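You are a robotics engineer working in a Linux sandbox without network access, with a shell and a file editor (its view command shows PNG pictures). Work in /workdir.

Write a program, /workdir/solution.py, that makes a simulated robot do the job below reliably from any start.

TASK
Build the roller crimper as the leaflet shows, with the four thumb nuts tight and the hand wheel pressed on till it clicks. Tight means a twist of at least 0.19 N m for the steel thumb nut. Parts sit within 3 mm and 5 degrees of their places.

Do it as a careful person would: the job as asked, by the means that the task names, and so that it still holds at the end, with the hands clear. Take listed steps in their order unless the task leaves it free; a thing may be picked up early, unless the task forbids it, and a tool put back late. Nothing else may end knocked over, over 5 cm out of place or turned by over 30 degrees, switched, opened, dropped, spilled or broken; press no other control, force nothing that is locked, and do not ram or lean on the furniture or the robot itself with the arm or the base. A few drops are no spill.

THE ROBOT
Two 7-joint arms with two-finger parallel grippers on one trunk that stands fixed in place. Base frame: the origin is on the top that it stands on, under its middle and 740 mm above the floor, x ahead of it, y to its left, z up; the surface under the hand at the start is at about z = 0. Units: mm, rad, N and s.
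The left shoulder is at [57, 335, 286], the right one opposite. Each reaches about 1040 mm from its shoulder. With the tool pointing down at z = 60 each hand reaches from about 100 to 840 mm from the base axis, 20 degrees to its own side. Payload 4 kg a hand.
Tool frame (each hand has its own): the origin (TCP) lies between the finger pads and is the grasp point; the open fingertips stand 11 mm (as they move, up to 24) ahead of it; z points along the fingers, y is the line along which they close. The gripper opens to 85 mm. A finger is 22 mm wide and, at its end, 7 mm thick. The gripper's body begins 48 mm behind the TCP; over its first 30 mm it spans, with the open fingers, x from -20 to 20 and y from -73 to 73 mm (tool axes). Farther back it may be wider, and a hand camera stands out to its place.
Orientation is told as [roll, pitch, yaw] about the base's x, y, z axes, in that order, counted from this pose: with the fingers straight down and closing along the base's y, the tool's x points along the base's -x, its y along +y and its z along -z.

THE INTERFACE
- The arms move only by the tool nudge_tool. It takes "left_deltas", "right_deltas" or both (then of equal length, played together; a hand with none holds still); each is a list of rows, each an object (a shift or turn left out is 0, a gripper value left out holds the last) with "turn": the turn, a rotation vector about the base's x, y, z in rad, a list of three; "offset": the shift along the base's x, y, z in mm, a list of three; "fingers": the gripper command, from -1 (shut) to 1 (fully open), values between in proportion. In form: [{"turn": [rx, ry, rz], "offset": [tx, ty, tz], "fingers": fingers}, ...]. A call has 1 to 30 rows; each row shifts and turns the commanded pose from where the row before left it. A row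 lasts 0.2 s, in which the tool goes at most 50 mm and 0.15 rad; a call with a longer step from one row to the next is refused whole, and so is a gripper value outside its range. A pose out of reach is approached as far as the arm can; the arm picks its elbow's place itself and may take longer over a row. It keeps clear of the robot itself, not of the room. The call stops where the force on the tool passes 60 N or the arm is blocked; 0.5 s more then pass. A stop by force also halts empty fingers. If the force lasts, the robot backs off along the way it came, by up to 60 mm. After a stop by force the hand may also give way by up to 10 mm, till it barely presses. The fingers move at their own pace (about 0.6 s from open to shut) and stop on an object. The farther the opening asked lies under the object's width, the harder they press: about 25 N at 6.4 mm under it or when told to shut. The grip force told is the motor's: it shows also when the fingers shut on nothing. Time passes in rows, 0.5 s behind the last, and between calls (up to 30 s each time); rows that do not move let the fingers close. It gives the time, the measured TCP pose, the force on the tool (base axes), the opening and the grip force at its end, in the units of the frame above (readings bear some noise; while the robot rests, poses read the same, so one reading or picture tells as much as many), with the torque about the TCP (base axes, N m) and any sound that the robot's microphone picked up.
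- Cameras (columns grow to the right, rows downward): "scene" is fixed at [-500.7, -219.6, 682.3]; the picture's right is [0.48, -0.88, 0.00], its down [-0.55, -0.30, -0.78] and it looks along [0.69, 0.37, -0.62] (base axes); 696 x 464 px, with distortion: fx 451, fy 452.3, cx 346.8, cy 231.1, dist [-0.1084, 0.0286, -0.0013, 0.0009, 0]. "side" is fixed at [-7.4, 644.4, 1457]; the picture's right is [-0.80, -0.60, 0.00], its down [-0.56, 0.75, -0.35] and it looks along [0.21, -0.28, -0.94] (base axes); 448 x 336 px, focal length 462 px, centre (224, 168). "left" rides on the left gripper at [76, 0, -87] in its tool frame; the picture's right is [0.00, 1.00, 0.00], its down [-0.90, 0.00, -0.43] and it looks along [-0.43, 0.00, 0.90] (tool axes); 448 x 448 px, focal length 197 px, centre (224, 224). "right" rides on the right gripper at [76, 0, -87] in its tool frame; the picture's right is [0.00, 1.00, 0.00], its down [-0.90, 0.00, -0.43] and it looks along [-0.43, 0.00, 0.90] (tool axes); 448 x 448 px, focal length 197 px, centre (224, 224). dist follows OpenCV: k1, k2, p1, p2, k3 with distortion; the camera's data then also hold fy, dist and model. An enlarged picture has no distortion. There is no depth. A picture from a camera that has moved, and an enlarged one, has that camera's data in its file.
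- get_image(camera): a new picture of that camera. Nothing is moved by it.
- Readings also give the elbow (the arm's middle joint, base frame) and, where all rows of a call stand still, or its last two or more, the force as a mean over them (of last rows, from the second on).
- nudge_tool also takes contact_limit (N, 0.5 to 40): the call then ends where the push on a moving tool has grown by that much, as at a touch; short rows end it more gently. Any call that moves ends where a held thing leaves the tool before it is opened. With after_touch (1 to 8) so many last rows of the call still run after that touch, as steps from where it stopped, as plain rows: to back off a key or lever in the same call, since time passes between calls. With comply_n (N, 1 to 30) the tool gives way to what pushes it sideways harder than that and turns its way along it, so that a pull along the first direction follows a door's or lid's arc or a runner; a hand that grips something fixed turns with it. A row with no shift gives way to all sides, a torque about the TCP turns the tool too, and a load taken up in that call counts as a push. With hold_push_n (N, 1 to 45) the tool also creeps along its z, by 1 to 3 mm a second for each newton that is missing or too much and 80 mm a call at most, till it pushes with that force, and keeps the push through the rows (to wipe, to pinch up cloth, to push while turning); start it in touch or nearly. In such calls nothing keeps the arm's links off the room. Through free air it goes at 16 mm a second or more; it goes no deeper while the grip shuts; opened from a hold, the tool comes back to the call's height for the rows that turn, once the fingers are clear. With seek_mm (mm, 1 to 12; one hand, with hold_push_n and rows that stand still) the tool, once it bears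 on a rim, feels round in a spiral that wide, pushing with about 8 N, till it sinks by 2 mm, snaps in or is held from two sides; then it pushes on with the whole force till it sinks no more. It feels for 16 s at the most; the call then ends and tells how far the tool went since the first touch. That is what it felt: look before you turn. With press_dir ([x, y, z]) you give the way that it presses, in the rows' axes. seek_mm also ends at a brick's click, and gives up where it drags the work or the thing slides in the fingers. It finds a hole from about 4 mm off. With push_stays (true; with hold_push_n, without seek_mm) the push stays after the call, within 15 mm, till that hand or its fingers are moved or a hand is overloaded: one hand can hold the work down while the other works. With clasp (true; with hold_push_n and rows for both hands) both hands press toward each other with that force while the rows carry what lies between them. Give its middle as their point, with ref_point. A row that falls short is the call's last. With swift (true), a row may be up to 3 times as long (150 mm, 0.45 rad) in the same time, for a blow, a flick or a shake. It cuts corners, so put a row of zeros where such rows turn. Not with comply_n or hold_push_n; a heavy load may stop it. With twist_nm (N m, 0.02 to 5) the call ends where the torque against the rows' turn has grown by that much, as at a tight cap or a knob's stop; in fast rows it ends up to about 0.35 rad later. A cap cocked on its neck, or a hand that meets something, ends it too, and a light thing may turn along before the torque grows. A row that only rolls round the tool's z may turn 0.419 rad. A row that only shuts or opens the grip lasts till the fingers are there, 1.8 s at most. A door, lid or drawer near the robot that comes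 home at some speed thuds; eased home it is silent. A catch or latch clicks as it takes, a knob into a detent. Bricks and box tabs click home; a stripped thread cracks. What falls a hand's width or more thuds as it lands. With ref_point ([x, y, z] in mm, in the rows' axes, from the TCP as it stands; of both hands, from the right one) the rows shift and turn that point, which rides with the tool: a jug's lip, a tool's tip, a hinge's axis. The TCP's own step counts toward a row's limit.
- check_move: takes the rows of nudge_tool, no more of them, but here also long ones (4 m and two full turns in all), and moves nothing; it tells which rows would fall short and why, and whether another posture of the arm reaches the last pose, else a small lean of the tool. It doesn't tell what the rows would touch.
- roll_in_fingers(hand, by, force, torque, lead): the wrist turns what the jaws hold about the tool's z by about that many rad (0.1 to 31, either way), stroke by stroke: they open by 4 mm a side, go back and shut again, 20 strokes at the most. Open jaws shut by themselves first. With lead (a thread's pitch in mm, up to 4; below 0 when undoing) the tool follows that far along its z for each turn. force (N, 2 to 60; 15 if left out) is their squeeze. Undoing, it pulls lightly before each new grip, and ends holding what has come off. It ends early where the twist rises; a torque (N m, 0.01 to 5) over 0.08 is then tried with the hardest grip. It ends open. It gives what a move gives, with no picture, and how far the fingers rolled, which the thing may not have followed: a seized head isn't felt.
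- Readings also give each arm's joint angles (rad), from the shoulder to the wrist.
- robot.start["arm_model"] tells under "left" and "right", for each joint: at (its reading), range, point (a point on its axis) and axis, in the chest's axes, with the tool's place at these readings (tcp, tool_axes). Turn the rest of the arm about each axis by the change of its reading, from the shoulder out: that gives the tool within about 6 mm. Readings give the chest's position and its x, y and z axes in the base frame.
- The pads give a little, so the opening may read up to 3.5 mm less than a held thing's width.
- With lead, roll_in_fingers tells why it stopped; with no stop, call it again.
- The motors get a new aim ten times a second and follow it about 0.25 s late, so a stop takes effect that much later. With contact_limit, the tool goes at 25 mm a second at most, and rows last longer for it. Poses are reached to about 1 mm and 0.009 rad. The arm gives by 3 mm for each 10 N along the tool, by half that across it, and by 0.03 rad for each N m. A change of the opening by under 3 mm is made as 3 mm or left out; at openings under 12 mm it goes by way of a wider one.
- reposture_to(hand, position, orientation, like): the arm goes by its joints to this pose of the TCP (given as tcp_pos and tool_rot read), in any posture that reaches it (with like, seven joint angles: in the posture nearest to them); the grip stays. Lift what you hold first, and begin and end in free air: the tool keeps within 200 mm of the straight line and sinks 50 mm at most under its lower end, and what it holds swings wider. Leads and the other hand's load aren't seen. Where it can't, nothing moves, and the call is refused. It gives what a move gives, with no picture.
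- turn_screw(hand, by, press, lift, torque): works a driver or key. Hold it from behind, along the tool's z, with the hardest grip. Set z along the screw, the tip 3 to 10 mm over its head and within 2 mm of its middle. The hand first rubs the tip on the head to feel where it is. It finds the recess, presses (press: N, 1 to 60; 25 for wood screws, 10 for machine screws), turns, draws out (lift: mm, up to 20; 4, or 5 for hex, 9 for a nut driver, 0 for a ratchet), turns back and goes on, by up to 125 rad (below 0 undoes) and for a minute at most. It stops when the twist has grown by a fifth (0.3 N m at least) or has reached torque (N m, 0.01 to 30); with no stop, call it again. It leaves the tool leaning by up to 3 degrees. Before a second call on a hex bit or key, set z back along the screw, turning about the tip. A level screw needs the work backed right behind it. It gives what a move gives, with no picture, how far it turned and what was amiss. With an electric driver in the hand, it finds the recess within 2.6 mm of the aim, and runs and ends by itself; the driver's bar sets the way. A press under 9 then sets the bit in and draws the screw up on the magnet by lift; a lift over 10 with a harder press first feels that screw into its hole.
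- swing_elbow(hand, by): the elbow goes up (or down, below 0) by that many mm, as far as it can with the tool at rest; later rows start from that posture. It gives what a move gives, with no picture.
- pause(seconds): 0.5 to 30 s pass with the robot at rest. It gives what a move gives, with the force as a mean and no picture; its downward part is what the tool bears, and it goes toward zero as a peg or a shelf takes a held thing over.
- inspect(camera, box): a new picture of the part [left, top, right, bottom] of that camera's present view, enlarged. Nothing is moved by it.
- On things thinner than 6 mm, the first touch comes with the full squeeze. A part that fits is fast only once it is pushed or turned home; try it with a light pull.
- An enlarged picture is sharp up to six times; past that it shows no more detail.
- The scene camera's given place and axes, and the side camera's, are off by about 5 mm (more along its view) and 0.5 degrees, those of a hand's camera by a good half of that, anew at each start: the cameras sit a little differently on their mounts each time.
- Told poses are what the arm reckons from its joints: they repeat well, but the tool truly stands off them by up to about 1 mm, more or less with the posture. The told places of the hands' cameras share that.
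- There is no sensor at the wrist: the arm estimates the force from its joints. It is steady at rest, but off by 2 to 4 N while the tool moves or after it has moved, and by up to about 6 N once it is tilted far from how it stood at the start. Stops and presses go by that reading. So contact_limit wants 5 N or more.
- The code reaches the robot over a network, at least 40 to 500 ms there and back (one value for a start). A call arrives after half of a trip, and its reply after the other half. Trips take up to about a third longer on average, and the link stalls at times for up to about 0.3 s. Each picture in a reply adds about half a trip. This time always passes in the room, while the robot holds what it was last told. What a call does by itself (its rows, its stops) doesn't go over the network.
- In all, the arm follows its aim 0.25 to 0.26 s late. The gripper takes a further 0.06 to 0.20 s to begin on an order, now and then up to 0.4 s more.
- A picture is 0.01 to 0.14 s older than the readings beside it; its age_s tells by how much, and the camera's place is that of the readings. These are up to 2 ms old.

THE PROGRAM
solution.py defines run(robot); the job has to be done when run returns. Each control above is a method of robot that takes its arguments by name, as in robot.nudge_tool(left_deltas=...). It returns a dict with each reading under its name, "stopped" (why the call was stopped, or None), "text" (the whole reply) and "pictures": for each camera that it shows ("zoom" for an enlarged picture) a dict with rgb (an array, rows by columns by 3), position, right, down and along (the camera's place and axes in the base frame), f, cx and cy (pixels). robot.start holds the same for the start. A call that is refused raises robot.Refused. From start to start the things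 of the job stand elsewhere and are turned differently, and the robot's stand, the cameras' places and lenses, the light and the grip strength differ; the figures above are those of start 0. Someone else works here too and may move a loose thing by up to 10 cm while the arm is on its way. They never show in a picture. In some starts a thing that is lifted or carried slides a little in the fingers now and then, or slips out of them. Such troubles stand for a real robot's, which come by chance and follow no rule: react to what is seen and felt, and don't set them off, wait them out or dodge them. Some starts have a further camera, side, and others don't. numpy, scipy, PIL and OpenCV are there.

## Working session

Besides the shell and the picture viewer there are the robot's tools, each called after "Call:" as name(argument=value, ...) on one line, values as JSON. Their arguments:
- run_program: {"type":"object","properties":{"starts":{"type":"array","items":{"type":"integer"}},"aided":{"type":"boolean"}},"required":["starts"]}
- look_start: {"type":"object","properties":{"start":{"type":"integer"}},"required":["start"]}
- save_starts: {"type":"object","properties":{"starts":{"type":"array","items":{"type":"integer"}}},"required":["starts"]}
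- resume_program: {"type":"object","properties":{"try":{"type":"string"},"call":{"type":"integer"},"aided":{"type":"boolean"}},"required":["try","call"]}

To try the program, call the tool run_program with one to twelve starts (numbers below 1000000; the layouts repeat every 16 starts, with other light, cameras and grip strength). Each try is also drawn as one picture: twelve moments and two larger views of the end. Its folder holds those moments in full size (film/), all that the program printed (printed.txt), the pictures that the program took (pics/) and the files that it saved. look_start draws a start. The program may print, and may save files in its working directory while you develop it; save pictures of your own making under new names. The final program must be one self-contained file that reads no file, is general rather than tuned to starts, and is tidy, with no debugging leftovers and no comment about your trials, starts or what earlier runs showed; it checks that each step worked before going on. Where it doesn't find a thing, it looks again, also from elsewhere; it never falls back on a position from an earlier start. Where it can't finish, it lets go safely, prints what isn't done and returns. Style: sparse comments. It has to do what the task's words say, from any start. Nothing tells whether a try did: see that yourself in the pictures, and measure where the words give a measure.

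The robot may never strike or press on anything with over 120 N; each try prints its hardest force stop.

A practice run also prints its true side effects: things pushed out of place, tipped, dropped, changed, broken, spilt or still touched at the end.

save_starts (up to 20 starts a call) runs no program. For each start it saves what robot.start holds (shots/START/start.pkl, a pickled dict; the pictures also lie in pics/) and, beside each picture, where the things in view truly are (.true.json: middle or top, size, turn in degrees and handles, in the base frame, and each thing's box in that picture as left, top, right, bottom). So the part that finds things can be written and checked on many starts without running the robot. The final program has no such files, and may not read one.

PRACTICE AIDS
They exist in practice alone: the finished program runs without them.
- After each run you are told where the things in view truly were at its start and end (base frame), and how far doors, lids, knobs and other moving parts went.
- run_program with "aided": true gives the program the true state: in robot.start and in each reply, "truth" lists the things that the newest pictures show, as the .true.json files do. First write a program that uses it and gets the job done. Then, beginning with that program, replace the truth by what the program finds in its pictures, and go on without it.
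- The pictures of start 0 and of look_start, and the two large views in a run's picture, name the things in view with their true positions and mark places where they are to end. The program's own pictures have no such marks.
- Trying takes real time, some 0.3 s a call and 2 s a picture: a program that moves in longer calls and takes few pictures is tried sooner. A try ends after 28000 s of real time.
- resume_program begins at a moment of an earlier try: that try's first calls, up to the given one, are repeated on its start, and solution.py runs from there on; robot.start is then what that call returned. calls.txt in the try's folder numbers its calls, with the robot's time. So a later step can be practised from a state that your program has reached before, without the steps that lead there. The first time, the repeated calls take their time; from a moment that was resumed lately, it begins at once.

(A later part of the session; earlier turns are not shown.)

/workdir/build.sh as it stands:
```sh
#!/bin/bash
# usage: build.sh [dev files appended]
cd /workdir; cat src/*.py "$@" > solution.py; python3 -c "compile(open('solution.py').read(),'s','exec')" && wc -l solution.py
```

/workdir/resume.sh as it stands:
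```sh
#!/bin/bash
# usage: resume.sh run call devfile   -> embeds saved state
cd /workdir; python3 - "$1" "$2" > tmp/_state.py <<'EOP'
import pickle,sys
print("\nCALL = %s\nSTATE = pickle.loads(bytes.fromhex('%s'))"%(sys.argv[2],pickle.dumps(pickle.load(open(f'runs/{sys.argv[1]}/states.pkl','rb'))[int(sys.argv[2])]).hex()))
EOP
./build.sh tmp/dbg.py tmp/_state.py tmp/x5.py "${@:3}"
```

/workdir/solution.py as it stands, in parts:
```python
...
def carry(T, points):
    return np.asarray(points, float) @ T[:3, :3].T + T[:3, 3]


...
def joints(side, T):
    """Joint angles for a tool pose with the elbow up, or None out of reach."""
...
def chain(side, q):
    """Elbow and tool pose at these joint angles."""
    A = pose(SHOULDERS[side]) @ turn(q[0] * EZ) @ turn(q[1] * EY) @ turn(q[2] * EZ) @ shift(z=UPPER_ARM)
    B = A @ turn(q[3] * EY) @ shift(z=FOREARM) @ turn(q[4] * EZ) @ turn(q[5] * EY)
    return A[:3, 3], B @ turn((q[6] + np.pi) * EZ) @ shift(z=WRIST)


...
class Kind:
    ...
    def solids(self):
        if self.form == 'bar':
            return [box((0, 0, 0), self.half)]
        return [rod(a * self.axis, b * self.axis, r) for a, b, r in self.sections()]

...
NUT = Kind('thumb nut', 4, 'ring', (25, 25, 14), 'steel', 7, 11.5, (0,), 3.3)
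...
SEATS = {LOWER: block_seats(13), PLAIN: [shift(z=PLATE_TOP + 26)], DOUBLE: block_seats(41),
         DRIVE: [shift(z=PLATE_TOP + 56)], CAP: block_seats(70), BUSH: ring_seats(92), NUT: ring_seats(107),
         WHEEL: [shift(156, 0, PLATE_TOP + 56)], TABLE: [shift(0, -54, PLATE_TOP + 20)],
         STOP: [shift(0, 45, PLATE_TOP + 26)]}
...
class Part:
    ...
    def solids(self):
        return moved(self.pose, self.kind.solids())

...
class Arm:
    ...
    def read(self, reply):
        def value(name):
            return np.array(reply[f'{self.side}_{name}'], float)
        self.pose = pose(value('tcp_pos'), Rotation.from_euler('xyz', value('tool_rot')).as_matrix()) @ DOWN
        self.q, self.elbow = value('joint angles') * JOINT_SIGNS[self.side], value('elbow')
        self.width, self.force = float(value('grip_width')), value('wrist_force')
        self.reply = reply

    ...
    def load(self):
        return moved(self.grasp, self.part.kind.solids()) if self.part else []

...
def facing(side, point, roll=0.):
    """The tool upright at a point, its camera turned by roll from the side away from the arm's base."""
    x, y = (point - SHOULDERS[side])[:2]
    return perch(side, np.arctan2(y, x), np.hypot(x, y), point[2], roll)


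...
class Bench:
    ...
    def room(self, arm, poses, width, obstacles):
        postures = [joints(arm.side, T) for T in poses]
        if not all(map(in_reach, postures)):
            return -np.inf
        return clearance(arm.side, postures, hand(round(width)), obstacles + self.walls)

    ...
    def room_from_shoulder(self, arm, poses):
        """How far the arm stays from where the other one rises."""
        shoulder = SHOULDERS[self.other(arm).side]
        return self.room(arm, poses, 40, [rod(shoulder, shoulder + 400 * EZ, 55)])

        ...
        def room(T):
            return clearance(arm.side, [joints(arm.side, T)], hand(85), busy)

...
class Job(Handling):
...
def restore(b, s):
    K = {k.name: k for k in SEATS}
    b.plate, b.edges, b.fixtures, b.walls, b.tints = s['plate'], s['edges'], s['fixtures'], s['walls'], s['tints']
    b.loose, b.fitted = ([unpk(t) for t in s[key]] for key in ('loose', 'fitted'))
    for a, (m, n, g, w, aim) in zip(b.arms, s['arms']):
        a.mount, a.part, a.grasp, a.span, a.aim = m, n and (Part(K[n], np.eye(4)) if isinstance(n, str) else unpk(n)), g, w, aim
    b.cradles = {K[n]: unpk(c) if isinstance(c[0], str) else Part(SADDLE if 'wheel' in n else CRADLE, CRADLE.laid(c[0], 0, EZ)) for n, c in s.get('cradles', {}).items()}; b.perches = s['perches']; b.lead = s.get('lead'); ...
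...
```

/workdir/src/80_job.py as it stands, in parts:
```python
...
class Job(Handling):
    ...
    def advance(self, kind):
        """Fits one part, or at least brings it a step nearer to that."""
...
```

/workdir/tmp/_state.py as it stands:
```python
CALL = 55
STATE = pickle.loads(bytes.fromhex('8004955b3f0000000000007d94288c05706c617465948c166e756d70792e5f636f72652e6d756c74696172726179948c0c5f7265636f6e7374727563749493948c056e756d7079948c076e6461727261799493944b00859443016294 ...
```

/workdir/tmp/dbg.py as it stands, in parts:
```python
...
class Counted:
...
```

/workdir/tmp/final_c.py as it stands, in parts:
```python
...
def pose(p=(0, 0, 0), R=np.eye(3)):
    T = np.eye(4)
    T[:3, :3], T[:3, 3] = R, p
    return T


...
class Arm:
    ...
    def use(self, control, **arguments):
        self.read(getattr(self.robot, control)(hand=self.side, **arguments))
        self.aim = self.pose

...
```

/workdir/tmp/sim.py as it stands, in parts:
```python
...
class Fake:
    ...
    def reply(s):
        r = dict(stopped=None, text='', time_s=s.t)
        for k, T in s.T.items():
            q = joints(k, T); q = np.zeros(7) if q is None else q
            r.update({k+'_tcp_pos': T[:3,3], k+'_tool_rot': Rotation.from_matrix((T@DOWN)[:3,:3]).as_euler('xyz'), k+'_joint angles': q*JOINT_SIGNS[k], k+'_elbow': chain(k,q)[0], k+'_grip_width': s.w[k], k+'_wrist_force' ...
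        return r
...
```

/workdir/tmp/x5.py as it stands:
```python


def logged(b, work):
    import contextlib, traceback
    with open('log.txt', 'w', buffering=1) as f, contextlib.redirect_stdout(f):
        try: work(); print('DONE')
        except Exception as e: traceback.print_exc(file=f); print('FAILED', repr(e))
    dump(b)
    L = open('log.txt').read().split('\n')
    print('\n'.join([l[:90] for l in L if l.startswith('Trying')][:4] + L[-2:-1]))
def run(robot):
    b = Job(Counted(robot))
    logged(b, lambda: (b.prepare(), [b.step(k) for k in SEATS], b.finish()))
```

```bash
cd /workdir; grep -n -E "^##|^plan|Trying|rolled|claim|insert|seek|wiggle" runs/062_start248/log.txt | sed -n '/thumb nut/,/hand wheel/p' | cut -c1-150 | head -120
```

```text
149:## thumb nut call 261 t 583.3
150:plan thumb nut right [ 436. -364.    7.] 0.81 0.1 47.0 lift True [ 0. -1. 20.]
157:   insert 0.0 0.0 left [ 0.21 -0.22  6.47] 627.2 err [0. 0. 0.] [-0.  0.  0.] z 144.6 F [ 0.9 -2.9  2.1] w 24.3 stopped in row 7 (right hand): the
158:   rolled 38.7 of 6.4 q [ 1.35  0.39 -0.19  2.    0.1   0.76  1.72] 0.3 the twist at the wrist rose to the torque asked for
159:   rolled 40.2 of 6.4 q [ 1.49  0.4  -0.37  2.01  0.2   0.77  2.59] 0.45 None
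160:   rolled 41.2 of 6.4 q [ 1.29  0.39 -0.11  2.    0.05  0.76  1.77] 0.25 None
161:   rolled 45.2 of 6.4 q [ 0.74  0.48  0.64  1.98 -0.39  0.81 -1.38] 0.3 the twist at the wrist rose to the torque asked for
162:   rolled 46.7 of 6.4 q [ 1.52  0.41 -0.41  2.    0.23  0.78  2.56] 0.45 None
163:   rolled 46.7 of 6.4 q [ 1.23  0.39 -0.04  2.    0.03  0.76  1.35] 0.25 the twist at the wrist rose to the torque asked for
164:## thumb nut call 299 t 942.5
165:plan thumb nut left [ 149. -296.    7.] 2.08 0.3 47.0 lift True [ 2.  1. 22.]
171:   insert 0.0 0.0 left [0.64 0.21 6.32] 989.9 err [0. 0. 0.] [-0. -0. -0.] z 145.7 F [1.7 1.  3.4] w 24.9  
172:   rolled 9.3 of 4.1 q [-1.33  0.98 -0.08  0.81  0.07  1.6  -1.05] 0.3 the grip shut on nothing
173:   rolled 9.3 of 4.1 q [-1.33  0.98 -0.08  0.81  0.07  1.6  -1.05] 0.3 the jaws are shut, and hold nothing
174:   rolled 9.3 of 4.1 q [-1.33  0.98 -0.08  0.81  0.08  1.6  -1.04] 0.3 the jaws are shut, and hold nothing
175:   rolled 9.3 of 4.1 q [-1.33  0.98 -0.08  0.81  0.08  1.6  -1.04] 0.3 the jaws are shut, and hold nothing
176:   rolled 9.3 of 4.1 q [-1.33  0.98 -0.08  0.81  0.08  1.6  -1.04] 0.3 the jaws are shut, and hold nothing
177:   rolled 9.3 of 4.1 q [-1.33  0.98 -0.08  0.81  0.08  1.6  -1.04] 0.45 the jaws are shut, and hold nothing
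178:   rolled 9.3 of 4.1 q [-1.33  0.98 -0.08  0.81  0.08  1.6  -1.04] 0.25 the jaws are shut, and hold nothing
179:   rolled 9.3 of 4.1 q [-1.33  0.98 -0.08  0.81  0.08  1.6  -1.04] 0.3 the jaws are shut, and hold nothing
180:   rolled 9.3 of 4.1 q [-1.33  0.98 -0.08  0.81  0.08  1.6  -1.04] 0.3 the jaws are shut, and hold nothing
181:   rolled 9.3 of 4.1 q [-1.33  0.98 -0.08  0.81  0.08  1.6  -1.04] 0.3 the jaws are shut, and hold nothing
182:   rolled 9.3 of 4.1 q [-1.33  0.98 -0.08  0.81  0.08  1.6  -1.04] 0.3 the jaws are shut, and hold nothing
183:   rolled 9.3 of 4.1 q [-1.33  0.98 -0.08  0.81  0.08  1.6  -1.04] 0.3 the jaws are shut, and hold nothing
184:   rolled 9.3 of 4.1 q [-1.33  0.98 -0.08  0.81  0.08  1.6  -1.04] 0.3 the jaws are shut, and hold nothing
185:   rolled 9.3 of 4.1 q [-1.33  0.98 -0.08  0.81  0.08  1.6  -1.04] 0.45 the jaws are shut, and hold nothing
186:   rolled 9.3 of 4.1 q [-1.33  0.98 -0.08  0.81  0.08  1.6  -1.04] 0.25 the jaws are shut, and hold nothing
187:   rolled 9.3 of 4.1 q [-1.33  0.98 -0.08  0.81  0.08  1.6  -1.04] 0.3 the jaws are shut, and hold nothing
188:   rolled 9.3 of 4.1 q [-1.33  0.98 -0.08  0.81  0.08  1.6  -1.04] 0.3 the jaws are shut, and hold nothing
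189:   rolled 9.3 of 4.1 q [-1.33  0.98 -0.08  0.81  0.08  1.6  -1.04] 0.3 the jaws are shut, and hold nothing
190:   rolled 9.3 of 4.1 q [-1.33  0.98 -0.08  0.81  0.08  1.6  -1.04] 0.3 the jaws are shut, and hold nothing
191:   rolled 9.3 of 4.1 q [-1.33  0.98 -0.08  0.81  0.08  1.6  -1.04] 0.3 the jaws are shut, and hold nothing
192:   rolled 9.3 of 4.1 q [-1.33  0.98 -0.08  0.81  0.08  1.6  -1.04] 0.3 the jaws are shut, and hold nothing
193:   rolled 9.3 of 4.1 q [-1.33  0.98 -0.08  0.81  0.08  1.6  -1.04] 0.45 the jaws are shut, and hold nothing
194:   rolled 9.3 of 4.1 q [-1.33  0.98 -0.08  0.81  0.08  1.6  -1.04] 0.25 the jaws are shut, and hold nothing
195:   rolled 9.3 of 4.1 q [-1.33  0.98 -0.08  0.81  0.08  1.6  -1.04] 0.3 the jaws are shut, and hold nothing
196:   rolled 9.3 of 4.1 q [-1.33  0.98 -0.08  0.81  0.08  1.6  -1.04] 0.3 the jaws are shut, and hold nothing
197:   rolled 9.3 of 4.1 q [-1.33  0.98 -0.08  0.81  0.08  1.6  -1.04] 0.3 the jaws are shut, and hold nothing
198:   rolled 9.3 of 4.1 q [-1.33  0.98 -0.08  0.81  0.08  1.6  -1.04] 0.3 the jaws are shut, and hold nothing
199:   rolled 9.3 of 4.1 q [-1.33  0.98 -0.08  0.81  0.08  1.6  -1.04] 0.3 the jaws are shut, and hold nothing
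200:   rolled 9.3 of 4.1 q [-1.33  0.98 -0.08  0.81  0.08  1.6  -1.04] 0.3 the jaws are shut, and hold nothing
201:   rolled 9.3 of 4.1 q [-1.33  0.98 -0.08  0.81  0.08  1.6  -1.04] 0.45 the jaws are shut, and hold nothing
202:   rolled 9.3 of 4.1 q [-1.33  0.98 -0.08  0.81  0.08  1.6  -1.04] 0.25 the jaws are shut, and hold nothing
203:Trying again: a thumb nut does not come tight.
204:## thumb nut call 380 t 1191.8
217:claim [-0.82 -1.12  4.14]
219:   rolled 0.0 of 4.1 q [-1.17  0.73 -0.31  1.21  0.22  1.23  1.12] 0.3 the jaws are shut, and hold nothing
220:   rolled 0.0 of 4.1 q [-1.17  0.73 -0.31  1.21  0.22  1.23  1.12] 0.3 the jaws are shut, and hold nothing
221:   rolled 0.0 of 4.1 q [-1.17  0.73 -0.31  1.21  0.22  1.23  1.12] 0.3 the jaws are shut, and hold nothing
222:   rolled 0.0 of 4.1 q [-1.17  0.73 -0.31  1.21  0.22  1.23  1.12] 0.3 the jaws are shut, and hold nothing
223:   rolled 0.0 of 4.1 q [-1.17  0.73 -0.31  1.21  0.22  1.23  1.12] 0.3 the jaws are shut, and hold nothing
224:   rolled 0.0 of 4.1 q [-1.17  0.73 -0.31  1.21  0.22  1.23  1.12] 0.3 the jaws are shut, and hold nothing
225:   rolled 0.0 of 4.1 q [-1.17  0.73 -0.31  1.21  0.22  1.23  1.12] 0.45 the jaws are shut, and hold nothing
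226:   rolled 0.0 of 4.1 q [-1.17  0.73 -0.31  1.21  0.22  1.23  1.12] 0.25 the jaws are shut, and hold nothing
227:   rolled 0.0 of 4.1 q [-1.17  0.73 -0.31  1.21  0.22  1.23  1.12] 0.3 the jaws are shut, and hold nothing
228:   rolled 0.0 of 4.1 q [-1.17  0.73 -0.31  1.21  0.22  1.23  1.12] 0.3 the jaws are shut, and hold nothing
229:   rolled 0.0 of 4.1 q [-1.17  0.73 -0.31  1.21  0.22  1.23  1.12] 0.3 the jaws are shut, and hold nothing
230:   rolled 0.0 of 4.1 q [-1.17  0.73 -0.31  1.21  0.22  1.23  1.12] 0.3 the jaws are shut, and hold nothing
231:   rolled 0.0 of 4.1 q [-1.17  0.73 -0.31  1.21  0.22  1.23  1.12] 0.3 the jaws are shut, and hold nothing
232:   rolled 0.0 of 4.1 q [-1.17  0.73 -0.31  1.21  0.22  1.23  1.12] 0.3 the jaws are shut, and hold nothing
233:   rolled 0.0 of 4.1 q [-1.17  0.73 -0.31  1.21  0.22  1.23  1.12] 0.45 the jaws are shut, and hold nothing
234:   rolled 0.0 of 4.1 q [-1.17  0.73 -0.31  1.21  0.22  1.23  1.12] 0.25 the jaws are shut, and hold nothing
235:   rolled 0.0 of 4.1 q [-1.17  0.73 -0.31  1.21  0.22  1.23  1.12] 0.3 the jaws are shut, and hold nothing
236:   rolled 0.0 of 4.1 q [-1.17  0.73 -0.31  1.21  0.22  1.23  1.12] 0.3 the jaws are shut, and hold nothing
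237:   rolled 0.0 of 4.1 q [-1.17  0.73 -0.31  1.21  0.22  1.23  1.12] 0.3 the jaws are shut, and hold nothing
238:   rolled 0.0 of 4.1 q [-1.17  0.73 -0.31  1.21  0.22  1.23  1.12] 0.3 the jaws are shut, and hold nothing
239:   rolled 0.0 of 4.1 q [-1.17  0.73 -0.31  1.21  0.22  1.23  1.12] 0.3 the jaws are shut, and hold nothing
240:   rolled 0.0 of 4.1 q [-1.17  0.73 -0.31  1.21  0.22  1.23  1.12] 0.3 the jaws are shut, and hold nothing
241:   rolled 0.0 of 4.1 q [-1.17  0.73 -0.31  1.21  0.22  1.23  1.12] 0.45 the jaws are shut, and hold nothing
242:   rolled 0.0 of 4.1 q [-1.17  0.73 -0.31  1.21  0.22  1.23  1.12] 0.25 the jaws are shut, and hold nothing
243:   rolled 0.0 of 4.1 q [-1.17  0.73 -0.31  1.21  0.22  1.23  1.12] 0.3 the jaws are shut, and hold nothing
244:   rolled 0.0 of 4.1 q [-1.17  0.73 -0.31  1.21  0.22  1.23  1.12] 0.3 the jaws are shut, and hold nothing
245:   rolled 0.0 of 4.1 q [-1.17  0.73 -0.31  1.21  0.22  1.23  1.12] 0.3 the jaws are shut, and hold nothing
246:   rolled 0.0 of 4.1 q [-1.17  0.73 -0.31  1.21  0.22  1.23  1.12] 0.3 the jaws are shut, and hold nothing
247:   rolled 0.0 of 4.1 q [-1.17  0.73 -0.31  1.21  0.22  1.23  1.12] 0.3 the jaws are shut, and hold nothing
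248:   rolled 0.0 of 4.1 q [-1.17  0.73 -0.31  1.21  0.22  1.23  1.12] 0.3 the jaws are shut, and hold nothing
249:   rolled 0.0 of 4.1 q [-1.17  0.73 -0.31  1.21  0.22  1.23  1.12] 0.45 the jaws are shut, and hold nothing
250:   rolled 0.0 of 4.1 q [-1.17  0.73 -0.31  1.21  0.22  1.23  1.12] 0.25 the jaws are shut, and hold nothing
251:Trying again: a thumb nut does not come tight.
252:## thumb nut call 466 t 1361.5
259:claim [-0.46 -1.47  4.1 ]
261:   rolled 0.0 of 4.1 q [-1.15  0.74 -0.34  1.22  0.24  1.23  1.1 ] 0.3 the jaws are shut, and hold nothing
262:   rolled 0.0 of 4.1 q [-1.15  0.74 -0.34  1.22  0.24  1.23  1.1 ] 0.3 the jaws are shut, and hold nothing
263:   rolled 0.0 of 4.1 q [-1.15  0.74 -0.34  1.22  0.24  1.23  1.1 ] 0.3 the jaws are shut, and hold nothing
264:   rolled 0.0 of 4.1 q [-1.15  0.74 -0.34  1.22  0.24  1.23  1.1 ] 0.3 the jaws are shut, and hold nothing
265:   rolled 0.0 of 4.1 q [-1.15  0.74 -0.34  1.22  0.24  1.23  1.1 ] 0.3 the jaws are shut, and hold nothing
266:   rolled 0.0 of 4.1 q [-1.15  0.74 -0.34  1.22  0.24  1.23  1.1 ] 0.3 the jaws are shut, and hold nothing
267:   rolled 0.0 of 4.1 q [-1.15  0.74 -0.34  1.22  0.24  1.23  1.1 ] 0.45 the jaws are shut, and hold nothing
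268:   rolled 0.0 of 4.1 q [-1.15  0.74 -0.34  1.22  0.24  1.23  1.1 ] 0.25 the jaws are shut, and hold nothing
269:   rolled 0.0 of 4.1 q [-1.15  0.74 -0.34  1.22  0.24  1.23  1.1 ] 0.3 the jaws are shut, and hold nothing
270:   rolled 0.0 of 4.1 q [-1.15  0.74 -0.34  1.22  0.24  1.23  1.1 ] 0.3 the jaws are shut, and hold nothing
271:   rolled 0.0 of 4.1 q [-1.15  0.74 -0.34  1.22  0.24  1.23  1.1 ] 0.3 the jaws are shut, and hold nothing
272:   rolled 0.0 of 4.1 q [-1.15  0.74 -0.34  1.22  0.24  1.23  1.1 ] 0.3 the jaws are shut, and hold nothing
273:   rolled 0.0 of 4.1 q [-1.15  0.74 -0.34  1.22  0.24  1.23  1.1 ] 0.3 the jaws are shut, and hold nothing
274:   rolled 0.0 of 4.1 q [-1.15  0.74 -0.34  1.22  0.24  1.23  1.1 ] 0.3 the jaws are shut, and hold nothing
275:   rolled 0.0 of 4.1 q [-1.15  0.74 -0.34  1.22  0.24  1.23  1.1 ] 0.45 the jaws are shut, and hold nothing
276:   rolled 0.0 of 4.1 q [-1.15  0.74 -0.34  1.22  0.24  1.23  1.1 ] 0.25 the jaws are shut, and hold nothing
277:   rolled 0.0 of 4.1 q [-1.15  0.74 -0.34  1.22  0.24  1.23  1.1 ] 0.3 the jaws are shut, and hold nothing
278:   rolled 0.0 of 4.1 q [-1.15  0.74 -0.34  1.22  0.24  1.23  1.1 ] 0.3 the jaws are shut, and hold nothing
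279:   rolled 0.0 of 4.1 q [-1.15  0.74 -0.34  1.22  0.24  1.23  1.1 ] 0.3 the jaws are shut, and hold nothing
280:   rolled 0.0 of 4.1 q [-1.15  0.74 -0.34  1.22  0.24  1.23  1.1 ] 0.3 the jaws are shut, and hold nothing
281:   rolled 0.0 of 4.1 q [-1.15  0.74 -0.34  1.22  0.24  1.23  1.1 ] 0.3 the jaws are shut, and hold nothing
282:   rolled 0.0 of 4.1 q [-1.15  0.74 -0.34  1.22  0.24  1.23  1.1 ] 0.3 the jaws are shut, and hold nothing
283:   rolled 0.0 of 4.1 q [-1.15  0.74 -0.34  1.22  0.24  1.23  1.1 ] 0.45 the jaws are shut, and hold nothing
284:   rolled 0.0 of 4.1 q [-1.15  0.74 -0.34  1.22  0.24  1.23  1.1 ] 0.25 the jaws are shut, and hold nothing
285:   rolled 0.0 of 4.1 q [-1.15  0.74 -0.34  1.22  0.24  1.23  1.1 ] 0.3 the jaws are shut, and hold nothing
286:   rolled 0.0 of 4.1 q [-1.15  0.74 -0.34  1.22  0.24  1.23  1.1 ] 0.3 the jaws are shut, and hold nothing
287:   rolled 0.0 of 4.1 q [-1.15  0.74 -0.34  1.22  0.24  1.23  1.1 ] 0.3 the jaws are shut, and hold nothing
288:   rolled 0.0 of 4.1 q [-1.15  0.74 -0.34  1.22  0.24  1.23  1.1 ] 0.3 the jaws are shut, and hold nothing
289:   rolled 0.0 of 4.1 q [-1.15  0.74 -0.34  1.22  0.24  1.23  1.1 ] 0.3 the jaws are shut, and hold nothing
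290:   rolled 0.0 of 4.1 q [-1.15  0.74 -0.34  1.22  0.24  1.23  1.1 ] 0.3 the jaws are shut, and hold nothing
291:   rolled 0.0 of 4.1 q [-1.15  0.74 -0.34  1.22  0.24  1.23  1.1 ] 0.45 the jaws are shut, and hold nothing
292:   rolled 0.0 of 4.1 q [-1.15  0.74 -0.34  1.22  0.24  1.23  1.1 ] 0.25 the jaws are shut, and hold nothing
293:Trying again: a thumb nut does not come tight.
294:## thumb nut call 542 t 1501.8
301:claim [-0.48 -1.3   4.23]
303:   rolled 0.0 of 4.2 q [-1.13  0.74 -0.39  1.21  0.27  1.24  1.08] 0.3 the jaws are shut, and hold nothing
304:   rolled 0.0 of 4.2 q [-1.13  0.74 -0.39  1.21  0.27  1.24  1.08] 0.3 the jaws are shut, and hold nothing
305:   rolled 0.0 of 4.2 q [-1.13  0.74 -0.39  1.21  0.27  1.24  1.08] 0.3 the jaws are shut, and hold nothing
306:   rolled 0.0 of 4.2 q [-1.13  0.74 -0.39  1.21  0.27  1.24  1.08] 0.3 the jaws are shut, and hold nothing
```

```bash
cd /workdir && grep -E "^plan|Trying|pass on" runs/062_start243/log.txt | cut -c1-110 | head -70; echo; grep -E "^plan|Trying|pass on|wheel" runs/062_start254/log.txt | tail -22| cut -c1-150
```

```text
plan lower bearing block left [112. -29.  13.] 3.55 0.1 40.0 lift True [ 5.  0. 31.]
plan lower bearing block right [ 161. -281.   13.] 9.08 0.8 40.0 lift False [ 9.  0. 25.]
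pass on [ 175.39 -270.54   13.  ] [0. 0. 1.]
plan lower bearing block left [ 175. -271.   13.] 6.46 0.6 40.0 lift True [18.  0. 27.]
Trying again: the lower bearing block slipped out of the fingers.
plan lower bearing block left [ 194. -210.    9.] 2.99 0.6 85 turn True [ 0. 13.  7.]
pass on [ 224.84 -370.82    9.  ] [0. 1. 0.]
plan lower bearing block left [ 225. -371.    9.] 2.63 0.6 85 turn True [ 0. 13.  7.]
pass on [ 224.84 -370.82    9.  ] [0. 1. 0.]
plan lower bearing block right [ 225. -371.    9.] 2.78 0.6 85 turn True [ 0. 13.  7.]
pass on [ 175.39 -270.54    9.  ] [0. 1. 0.]
plan lower bearing block right [ 175. -271.    9.] 2.61 0.6 85 turn True [ 0. 13.  7.]
pass on [ 175.39 -270.54    9.  ] [0. 1. 0.]
plan lower bearing block left [ 175. -271.    9.] 2.78 0.6 85 turn True [ 0. 13.  7.]
pass on [ 224.84 -370.82    9.  ] [0. 1. 0.]
Trying again: the lower bearing block needs a new look.
plan lower bearing block left [ 225. -372.   10.] 4.27 0.82 85 turn True [  0. -12.   8.]
pass on [ 224.97 -345.82   13.  ] [0. 0. 1.]
plan lower bearing block left [ 225. -346.   13.] 8.4 0.6 40.0 lift True [18.  0. 27.]
pass on [ 224.97 -345.82   13.  ] [0. 0. 1.]
plan lower bearing block left [ 225. -346.   13.] 6.27 0.6 40.0 lift True [18.  0. 27.]
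plan plain roller left [265. 342.  23.] 3.82 0.2 38.6 lift True [-2.  0. 18.]
plan double bearing block right [ 386. -285.   15.] 0.39 0.0 40.0 lift True [ 0.  0. 28.]
plan double bearing block right [103. 146.  15.] 1.12 0.1 40.0 lift True [-1.  0. 29.]
Trying again: the double bearing block slipped out of the fingers.
plan double bearing block right [127. 172.   9.] 6.71 0.2 52.0 lift False [ 2. 19.  0.]
pass on [ 401.21 -121.78    9.  ] [0. 1. 0.]
plan double bearing block right [ 401. -122.    9.] 2.68 0.6 85 turn True [ 0. 13.  6.]
pass on [102.72 154.86  15.  ] [0. 0. 1.]
Trying again: the double bearing block slipped out of the fingers.
plan double bearing block left [299.  98.  28.] 12.09 0.2 74.0 lift False [ 0. -9. 12.]
Trying again: the double bearing block could not be picked up where it lay.
plan double bearing block right [299.  98.  27.] 12.18 0.2 74.0 lift False [ 0. -9. 12.]
Trying again: the double bearing block could not be picked up where it lay.
plan double bearing block left [298.  98.  27.] 14.05 0.2 84.0 lift False [  0. -19.   5.]
pass on [ 224.97 -345.82   15.  ] [0. 0. 1.]
Trying again: the double bearing block needs a new look.
plan double bearing block right [ 225. -347.   16.] 5.88 0.4 40.0 lift True [ 4.  0. 30.]
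pass on [176.49 -70.55  15.  ] [0. 0. 1.]
plan double bearing block right [176. -71.  15.] 0.71 0.0 40.0 lift True [ 0.  0. 28.]
plan drive roller left [308. 416.  23.] 2.77 0.1 52.6 lift True [-1.  0. 17.]
plan drive roller left [308. 416.  23.] 1.19 0.0 52.6 lift True [ 0.  0. 16.]
plan bearing cap left [ 133. -182.   14.] 1.23 0.1 40.0 lift True [ 1.  0. 29.]
Trying again: the bearing cap slipped out of the fingers.
plan bearing cap left [ 137. -183.   14.] 2.64 0.4 40.0 lift True [-4.  0. 30.]
Trying again: the bearing cap could not be picked up where it lay.
plan bearing cap left [ 148. -271.   14.] 2.1 0.3 40.0 lift True [ 3.  0. 30.]
plan bearing cap left [ 545. -114.   14.] 11.92 0.4 85 lift False [ 0.  1. 23.]
pass on [127.59 129.72  14.  ] [0. 0. 1.]
plan bearing cap right [128. 130.  14.] 0.29 0.0 40.0 lift True [ 0.  0. 28.]
plan spring bush left [293. -78.   8.] 0.01 0.0 30.0 lift True [ 0.  0. 19.]
plan spring bush left [ 460. -162.    8.] 0.03 0.0 38.0 lift True [ 0.  0. 19.]
plan spring bush right [247. -67.   8.] 0.08 0.0 38.0 lift True [ 0.  0. 19.]
plan spring bush left [  59. -260.    8.] 7.43 0.4 38.0 lift True [-3.  9. 22.]
Trying again: the spring bush slipped out of the fingers.
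plan spring bush right [110. 138.   8.] 0.16 0.0 38.0 lift True [-0. -0. 19.]
plan thumb nut right [343. -66.   7.] 0.01 0.0 47.0 lift True [ 0.  0. 19.]
plan thumb nut left [ 282. -285.    7.] 0.04 0.0 47.0 lift True [ 0.  0. 19.]
plan thumb nut left [ 244. -132.    7.] 0.05 0.0 47.0 lift True [ 0.  0. 19.]
plan thumb nut left [  31. -178.    7.] 1.83 0.2 47.0 lift True [-2.  0. 21.]
Trying again: the thumb nut slipped out of the fingers.
plan thumb nut left [  23. -181.    7.] 2.22 0.1 47.0 lift True [-1.  0. 20.]
plan hand wheel right [ 291. -211.   30.] 2.58 0.3 68.2 lift True [ 2.  0. 14.]
plan hand wheel left [ 290. -214.   30.] 0.74 0.1 68.2 lift True [ 1. -0. 13.]
plan feed table left [210. 632.  20.] 1.4 0.1 58.0 lift True [ 1.  0. 32.]
plan depth stop left [114. 496.  26.] 8.23 0.6 40.0 lift False [ 6.  0. 36.]
Trying again: the depth stop slipped out of the fingers.
plan depth stop left [149. 452.   8.] 0.16 0.75 74.0 turn True [10. 16.  0.]
pass on [201.35 -95.68  80.  ] [1. 0. 0.]
plan depth stop right [201. -96.  80.] 0.34 0.6 40.0 turn True [14.  0. 11.]

   examine 120 hand wheel 0.37 [0.43 0.28 0.28] [ 330.67 -275.16   30.92] [-0.  0.  1.] 
   examine 121 hand wheel 0.37 [0.43 0.28 0.28] [ 330.67 -275.16   30.92] [-0.  0.  1.] 
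   examine 122 hand wheel 0.37 [0.43 0.28 0.28] [ 330.67 -275.16   30.92] [-0.  0.  1.] 
   examine 127 hand wheel 0.44 [0.51 0.29 0.29] [ 330.85 -274.84   30.25] [0. 0. 1.] 
   examine 128 hand wheel 0.44 [0.51 0.29 0.29] [ 330.85 -274.84   30.25] [0. 0. 1.] 
   examine 129 hand wheel 0.44 [0.51 0.29 0.29] [ 330.85 -274.84   30.25] [0. 0. 1.] 
   examine 133 hand wheel 0.44 [0.51 0.31 0.31] [ 330.63 -274.82   30.48] [ 0. -0.  1.] 
   examine 134 hand wheel 0.44 [0.51 0.31 0.31] [ 330.63 -274.82   30.48] [ 0. -0.  1.] 
   examine 135 hand wheel 0.44 [0.51 0.31 0.31] [ 330.63 -274.82   30.48] [ 0. -0.  1.] 
   examine 144 hand wheel 0.34 [0.4  0.26 0.26] [ 330.75 -274.74   30.91] [0. 0. 1.] 
   examine 145 hand wheel 0.34 [0.4  0.26 0.26] [ 330.75 -274.74   30.91] [0. 0. 1.] 
   examine 146 hand wheel 0.34 [0.4  0.26 0.26] [ 330.75 -274.74   30.91] [0. 0. 1.] 
   examine 150 hand wheel 0.25 [0.33 0.02 0.02] [  57.31 -484.92   23.2 ] [0. 0. 1.] 
   examine 151 hand wheel 0.25 [0.33 0.02 0.02] [  57.31 -484.92   23.2 ] [0. 0. 1.] 
   examine 152 hand wheel 0.25 [0.33 0.02 0.02] [  57.31 -484.92   23.2 ] [0. 0. 1.] 
   examine 162 hand wheel 0.21 [0.27 0.02 0.02] [  65.39 -486.16   23.26] [-0.  0.  1.] 
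   examine 163 hand wheel 0.21 [0.27 0.02 0.02] [  65.39 -486.16   23.26] [-0.  0.  1.] 
   examine 164 hand wheel 0.21 [0.27 0.02 0.02] [  65.39 -486.16   23.26] [-0.  0.  1.] 
plan hand wheel left [ 331. -275.   30.] 0.86 0.1 68.2 lift True [ 1. -0. 13.]
   wheel [0.4  0.43 0.45] 2055.1 err [0. 0. 0.] [-0. -0.  0.] z 78.1 F [ 0.7 -7.6 -1.8] w 46.1  
plan feed table left [393. 510.  20.] 0.38 0.0 58.0 lift True [ 0.  0. 31.]
plan depth stop left [218. 586.  26.] 0.45 0.0 40.0 lift True [ 0.  0. 34.]
```

```bash
cd /workdir && grep -n -E "^##|^plan|Trying|rolled|claim|insert|seek|wiggle|STOP|held up" runs/062_start248/log.txt | grep -v "hold nothing" | sed -n '/call 542/,/hand wheel/p' | cut -c1-170 | head -30; sed -n 165,171p runs/062_start248/log.txt | cut -c1-200; sed -n 305,325p runs/062_start248/calls.txt | cut -c1-260
```

```text
294:## thumb nut call 542 t 1501.8
301:claim [-0.48 -1.3   4.23]
335:Trying again: a thumb nut does not come tight.
336:## thumb nut call 618 t 1641.2
343:claim [-0.63 -1.22  4.18]
345:   rolled 28.9 of 4.2 q [-1.14  0.79 -0.37  1.29  0.28  1.11  0.49] 0.3 the twist at the wrist rose to the torque asked for
346:   rolled 30.4 of 4.2 q [-0.92  0.92 -0.86  1.28  0.69  1.24  2.33] 0.45 None
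347:   rolled 31.4 of 4.2 q [-0.97  0.89 -0.75  1.28  0.6   1.2   1.89] 0.25 None
348:   rolled 38.7 of 4.2 q [-1.03  0.84 -0.61  1.28  0.48  1.16  1.03] 0.3 the twist at the wrist rose to the torque asked for
349:   rolled 40.2 of 4.2 q [-0.92  0.93 -0.88  1.28  0.71  1.24  2.32] 0.45 None
350:   rolled 40.2 of 4.2 q [-1.05  0.83 -0.56  1.28  0.44  1.15  1.06] 0.25 the twist at the wrist rose to the torque asked for
351:## thumb nut call 650 t 1969.2
352:plan thumb nut left [  95. -251.    7.] 2.79 0.4 47.0 lift True [ 3.  3. 22.]
358:   insert 0.0 0.0 left [0.14 0.26 6.56] 2005.2 err [0. 0. 0.] [ 0.  0. -0.] z 146.1 F [ 0.9 -0.1  6.2] w 24.9  
359:   rolled 40.8 of 6.5 q [-0.44  0.48 -0.8   2.04  0.47  0.81  1.06] 0.3 the twist at the wrist rose to the torque asked for
360:   rolled 42.3 of 6.5 q [-0.26  0.64 -1.13  2.03  0.73  0.94  2.04] 0.45 None
361:   rolled 42.5 of 6.5 q [-0.46  0.49 -0.79  2.03  0.47  0.82  1.05] 0.25 the twist at the wrist rose to the torque asked for
362:## thumb nut call 682 t 2260.5
363:plan thumb nut left [ 159. -420.    7.] 3.71 0.4 47.0 lift True [ 3.  3. 22.]
369:   insert 0.0 0.0 left [0.34 1.18 6.77] 2291.2 err [0.8 0.5 2.5] [-5.  1.  3.] z 144.8 F [2.4 0.6 3.9] w 24.9  
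370:   rolled 38.2 of 6.7 q [-1.03  0.84 -0.43  1.22  0.34  1.16  0.79] 0.3 the twist at the wrist rose to the torque asked for
371:   rolled 39.7 of 6.7 q [-0.88  0.94 -0.83  1.21  0.67  1.26  2.36] 0.45 None
372:   rolled 39.9 of 6.7 q [-0.98  0.86 -0.55  1.22  0.45  1.18  1.26] 0.25 the twist at the wrist rose to the torque asked for
373:## hand wheel call 713 t 2524.4
plan thumb nut left [ 149. -296.    7.] 2.08 0.3 47.0 lift True [ 2.  1. 22.]
   fitted 68 0.69 0.78 [-0.53  3.25  0.  ]
   shut 975.3 err [ 0.5 -0.5  1. ] [-2. -0. -2.] z 29.6 F [ 1.  -0.3 -0.4] w 24.9  
   in hand 69 0.6 [1.24 0.76 0.22] [-9.19 -1.71 -0.  ]
   slid 70 0.6 [1.46 0.78 0.36] [-11.83  -4.36  -0.  ]
   plate 71 0.99 [-0.38 -0.88] [-4.36]
   insert 0.0 0.0 left [0.64 0.21 6.32] 989.9 err [0. 0. 0.] [-0. -0. -0.] z 145.7 F [1.7 1.  3.4] w 24.9  
305 973.8 s nudge_tool
306 975.3 s nudge_tool
307 976.3 s nudge_tool
308 978.0 s nudge_tool
309 983.9 s nudge_tool
310 985.2 s nudge_tool
311 985.6 s inspect
312 986.3 s inspect
313 987.6 s nudge_tool
314 989.9 s nudge_tool
315 991.1 s nudge_tool
316 992.6 s nudge_tool
317 1053.5 s roll_in_fingers
318 1054.5 s nudge_tool
319 1086.3 s roll_in_fingers
320 1087.4 s nudge_tool
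321 1089.8 s roll_in_fingers
322 1090.8 s nudge_tool
323 1093.2 s roll_in_fingers
324 1094.3 s nudge_tool
325 1096.7 s roll_in_fingers
```

View /workdir/runs/062_start248/film.png

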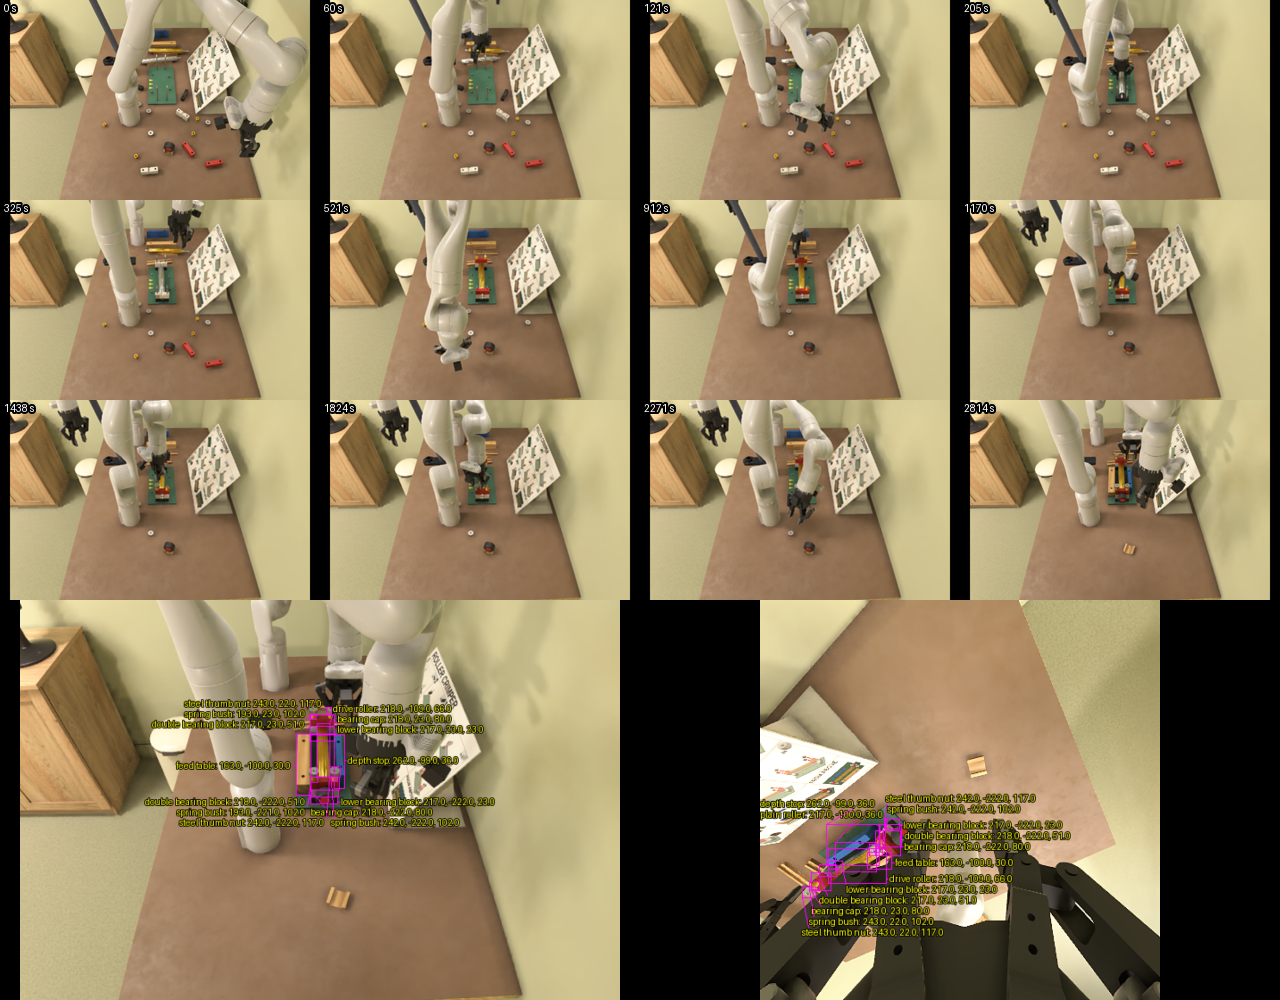

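```bash
cd /workdir && cat > tmp/t31.py <<'EOF'
exec(open('solution.py').read())
class R:
    Refused=Exception
    start=pickle.load(open('shots/0/start.pkl','rb'))
S=pickle.load(open('runs/062_start248/states.pkl','rb')); print(list(S))
for q in ([-1.33,0.98,-0.08,0.81,0.08,1.6,-1.04],[-1.17,0.73,-0.31,1.21,0.22,1.23,1.12],[-1.13,0.74,-0.39,1.21,0.27,1.24,1.08],[-1.14,0.79,-0.37,1.29,0.28,1.11,0.49],[-0.92,0.92,-0.86,1.28,0.69,1.24,2.33],[-1.03,0.84,-0.43,1.22,0.34,1.16,0.79]):
    e,T=chain('left',np.array(q)); print(T[:3,3],T[:3,2],T[:3,0],e)
b=Job(R)
for c in (299,380,466,542,618,650,682,713):
    restore(b,S[c]); a=b.arms[1]; a.pose=a.aim; q=joints('right',a.aim); a.elbow=chain('right',q)[0]
    out=[]
    for seat in SEATS[NUT][2:]:
        p=carry(b.plate,seat[:3,3])+[0,0,25]
        out.append((p[:2].round(), [round(b.room(b.arms[0],[facing('left',p,r)],35,a.solids())) for r in (-1.3,0,1.3)], [round(b.room_from_shoulder(b.arms[0],[facing('left',p,r)])) for r in (-1.3,0,1.3)]))
    print(c,a.aim[:3,3],q[:4],out)
EOF
python3 tmp/t31.py
```

```text
[25, 44, 61, 92, 110, 129, 161, 178, 195, 211, 227, 243, 261, 299, 380, 466, 542, 618, 650, 682, 713, 733, 760, 797, 806, 815]
[ 188.76 -236.34  152.33] [-0.03  0.24 -0.97] [ 0.94 -0.33 -0.11] [143.34  -9.39 520.2 ]
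[ 198.05 -224.59  185.8 ] [ 0. -0. -1.] [-0.86 -0.52 -0.  ] [169.48  71.62 599.37]
[ 196.35 -224.35  185.59] [-0. -0. -1.] [-0.85 -0.52  0.  ] [181.06  73.38 596.55]
[ 191.37 -224.75  133.8 ] [-0.01 -0.   -1.  ] [-0.44 -0.9   0.01] [184.83  58.39 581.98]
[ 196.47 -226.66  129.53] [-0. -0. -1.] [-0.55  0.83 -0.  ] [262.82  63.64 540.73]
[ 247.33 -222.3   129.49] [-0.01  0.01 -1.  ] [-0.64 -0.77 -0.  ] [221.32  61.37 566.67]
299 [193.7   21.71 178.4 ] [1.2  0.32 0.   1.93] [(array([ 194., -223.]), [-88, -88, -88], [35, 55, 69]), (array([ 244., -223.]), [-104, -104, -104], [70, 108, 110])]
380 [-146.47 -140.87  340.  ] [ 2.4  -0.07  0.    1.82] [(array([ 194., -223.]), [34, 53, 67], [35, 55, 69]), (array([ 244., -223.]), [69, 106, 107], [70, 108, 110])]
466 [-146.47 -140.87  340.  ] [ 2.4  -0.07  0.    1.82] [(array([ 194., -223.]), [34, 53, 67], [35, 55, 69]), (array([ 244., -223.]), [69, 106, 107], [70, 108, 110])]
542 [-146.47 -140.87  340.  ] [ 2.4  -0.07  0.    1.82] [(array([ 194., -223.]), [34, 53, 67], [35, 55, 69]), (array([ 244., -223.]), [69, 106, 107], [70, 108, 110])]
618 [-146.47 -140.87  340.  ] [ 2.4  -0.07  0.    1.82] [(array([ 194., -223.]), [34, 53, 67], [35, 55, 69]), (array([ 244., -223.]), [69, 106, 107], [70, 108, 110])]
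650 [-146.47 -140.87  340.  ] [ 2.4  -0.07  0.    1.82] [(array([ 194., -223.]), [34, 53, 67], [35, 55, 69]), (array([ 244., -223.]), [69, 106, 107], [70, 108, 110])]
682 [-146.47 -140.87  340.  ] [ 2.4  -0.07  0.    1.82] [(array([ 194., -223.]), [34, 53, 67], [35, 55, 69]), (array([ 244., -223.]), [69, 106, 107], [70, 108, 110])]
713 [-146.47 -140.87  340.  ] [ 2.4  -0.07  0.    1.82] [(array([ 194., -223.]), [34, 53, 67], [35, 55, 69]), (array([ 244., -223.]), [69, 106, 107], [70, 108, 110])]
```

```bash
cd /workdir && cat > tmp/x10.py <<'EOF'


def run(robot):
    b = Job(Counted(robot, CALL)); restore(b, STATE)
    arm = b.arms[0]
    real = arm.read
    def read(reply):
        real(reply)
        print('      r', reply['time_s'], arm.pose[:3,3], arm.pose[:3,2], arm.q, arm.width, [l[:300] for l in reply['text'].split('\n') if not l.startswith(('left', 'right', 'chest', 'time'))])
    arm.read = read
    class Enough(Exception): pass
    n = [0]; use = arm.use
    def counted(c, **k):
        use(c, **k); n[0] += c == 'roll_in_fingers'
        if n[0] > 2: raise Enough
    arm.use = counted
    logged(b, lambda: b.advance(NUT))
EOF
./resume.sh 062_start248 299 tmp/x10.py
```

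```text
2321 solution.py
```

Call:
resume_program(try="062_start248", call=299)

```text
start 248: the program ran to its end; ended at 1074 s after 23 calls; force stops 0; side effects: none; picture: runs/063_start248/film.png
truly, at the start (base frame, mm): lower bearing block middle [82.0, -123.0, 13.0], turned -118.0 degrees; lower bearing block middle [340.0, -191.0, 13.0], turned 153.0 degrees; plain roller middle [209.0, 98.0, 23.0], turned -83.0 degrees; double bearing block middle [156.0, -601.0, 15.0], turned -85.0 degrees; double bearing block middle [318.0, -322.0, 15.0], turned -133.0 degrees; drive roller middle [261.0, 190.0, 23.0], turned -93.0 degrees; bearing cap middle [428.0, -576.0, 14.0], turned -82.0 degrees; bearing cap middle [326.0, -508.0, 14.0], turned 31.0 degrees; spring bush middle [388.0, -345.0, 8.0], turned -14.0 degrees; spring bush middle [97.0, -534.0, 8.0], turned -24.0 degrees; spring bush middle [-66.0, -371.0, 8.0], turned -91.0 degrees; spring bush middle [358.0, -427.0, 8.0], turned 16.0 degrees; feed table middle [224.0, 258.0, 20.0], turned -179.0 degrees; depth stop middle [201.0, 392.0, 26.0], turned -178.0 degrees; steel thumb nut middle [160.0, -421.0, 7.0], turned -138.0 degrees; steel thumb nut middle [96.0, -247.0, 7.0], turned -127.0 degrees
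truly, at the end (base frame, mm): lower bearing block middle [217.0, -222.0, 23.0], turned -90.0 degrees; lower bearing block middle [217.0, 23.0, 23.0], turned -90.0 degrees; plain roller middle [217.0, -100.0, 36.0], turned 0.0 degrees; double bearing block middle [218.0, -222.0, 51.0], turned -90.0 degrees; double bearing block middle [217.0, 23.0, 51.0], turned -90.0 degrees; drive roller middle [218.0, -110.0, 65.0], turned -180.0 degrees; bearing cap middle [218.0, -222.0, 80.0], turned 90.0 degrees; bearing cap middle [218.0, 23.0, 80.0], turned 90.0 degrees; spring bush middle [243.0, 22.0, 102.0], turned -24.0 degrees; spring bush middle [243.0, -222.0, 102.0], turned 87.0 degrees; spring bush middle [193.0, -221.0, 102.0], turned 78.0 degrees; spring bush middle [193.0, 23.0, 102.0], turned 105.0 degrees; feed table middle [224.0, 258.0, 20.0], turned -179.0 degrees; depth stop middle [201.0, 392.0, 26.0], turned -178.0 degrees; steel thumb nut middle [160.0, -421.0, 7.0], turned -138.0 degrees; steel thumb nut middle [96.0, -247.0, 7.0], turned -127.0 degrees
FAILED Enough()
```

```bash
cd /workdir && grep -v -E '^ +(File|\^|self|return|b\.|arm|try|if)' runs/063_start248/log.txt | cut -c1-420 | sed -n 9,34p
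```

```text
      r 976.2 [ 151.2 -292.2   33.5] [-0.29 -0.08 -0.96] [-1.16  1.06 -0.26  1.11 -0.09  1.   -1.51] 24.9 []
      r 977.9 [ 176.  -288.5  111.1] [-0.29 -0.08 -0.96] [-1.12  0.97 -0.28  1.03 -0.07  1.18 -1.52] 24.9 []
      r 983.7 [ 195.2 -226.   180.3] [-0.07  0.28 -0.96] [-1.2   1.02 -0.43  0.7   0.32  1.76 -0.17] 24.9 []
      r 985.0 [ 195.7 -225.6  164.3] [-0.07  0.29 -0.96] [-1.2   1.03 -0.43  0.74  0.32  1.72 -0.18] 24.9 []
   in hand 1 0.58 [0.99 0.81 0.55] [-2.01 -1.3  -0.  ]
   slid 2 0.58 [1.19 0.85 0.69] [-2.25 -3.23 -0.  ]
   plate 3 0.99 [-0.23 -0.66] [-4.39]
      r 987.5 [ 192.1 -224.6  153.4] [-0.07  0.28 -0.96] [-1.19  1.04 -0.47  0.77  0.35  1.69 -0.2 ] 24.9 []
      r 989.8 [ 193.  -224.8  145.2] [-0.07  0.28 -0.96] [-1.18  1.05 -0.47  0.78  0.35  1.67 -0.2 ] 24.9 []
   insert 0.0 0.0 left [0.79 0.16 6.44] 989.8 err [0. 0. 0.] [-0.  0.  0.] z 145.2 F [2.5 2.3 3.8] w 24.9  
      r 991.5 [ 192.9 -224.7  145.1] [-0.07  0.28 -0.96] [-1.18  1.05 -0.47  0.78  0.35  1.67 -0.2 ] 34.8 []
      r 993.0 [ 192.1 -223.6  142.4] [-0.03  0.25 -0.97] [-1.17  1.01 -0.51  0.89  0.41  1.58  0.01] 34.8 []
      r 1042.7 [ 193.  -226.7  145.3] [-0.04  0.24 -0.97] [-1.28  0.97 -0.19  0.87  0.16  1.56 -0.76] 36.9 ['fingers rolled: 7.505', 'strokes: 5']
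      r 1043.8 [ 192.8 -226.6  145.1] [-0.02  0.25 -0.97] [-1.28  0.97 -0.2   0.87  0.17  1.56 -0.73] 36.9 []
      r 1068.7 [ 193.3 -229.2  152.9] [-0.03  0.23 -0.97] [-1.36  0.95  0.03  0.87 -0.01  1.56 -1.61] 0.0 ['fingers rolled: 0.89', 'strokes: 2', 'stopped: the grip shut on nothing']
   rolled 8.4 of 6.3 q [-1.36  0.95  0.03  0.87 -0.01  1.56 -1.61] 0.3 the grip shut on nothing
      r 1070.0 [ 193.  -229.   152.7] [-0.02  0.23 -0.97] [-1.35  0.94  0.01  0.88  0.02  1.54 -1.49] 0.0 []
      r 1072.4 [ 193.  -228.8  152.7] [-0.02  0.23 -0.97] [-1.35  0.94  0.01  0.88  0.02  1.55 -1.49] 0.0 ['fingers rolled: 0.0', 'strokes: 0', 'stopped: the jaws are shut, and hold nothing']
      r 1073.7 [ 195.6 -225.5  179.6] [-0.02  0.23 -0.97] [-1.35  0.92  0.01  0.85  0.03  1.6  -1.49] 0.0 []
Traceback (most recent call last):
```

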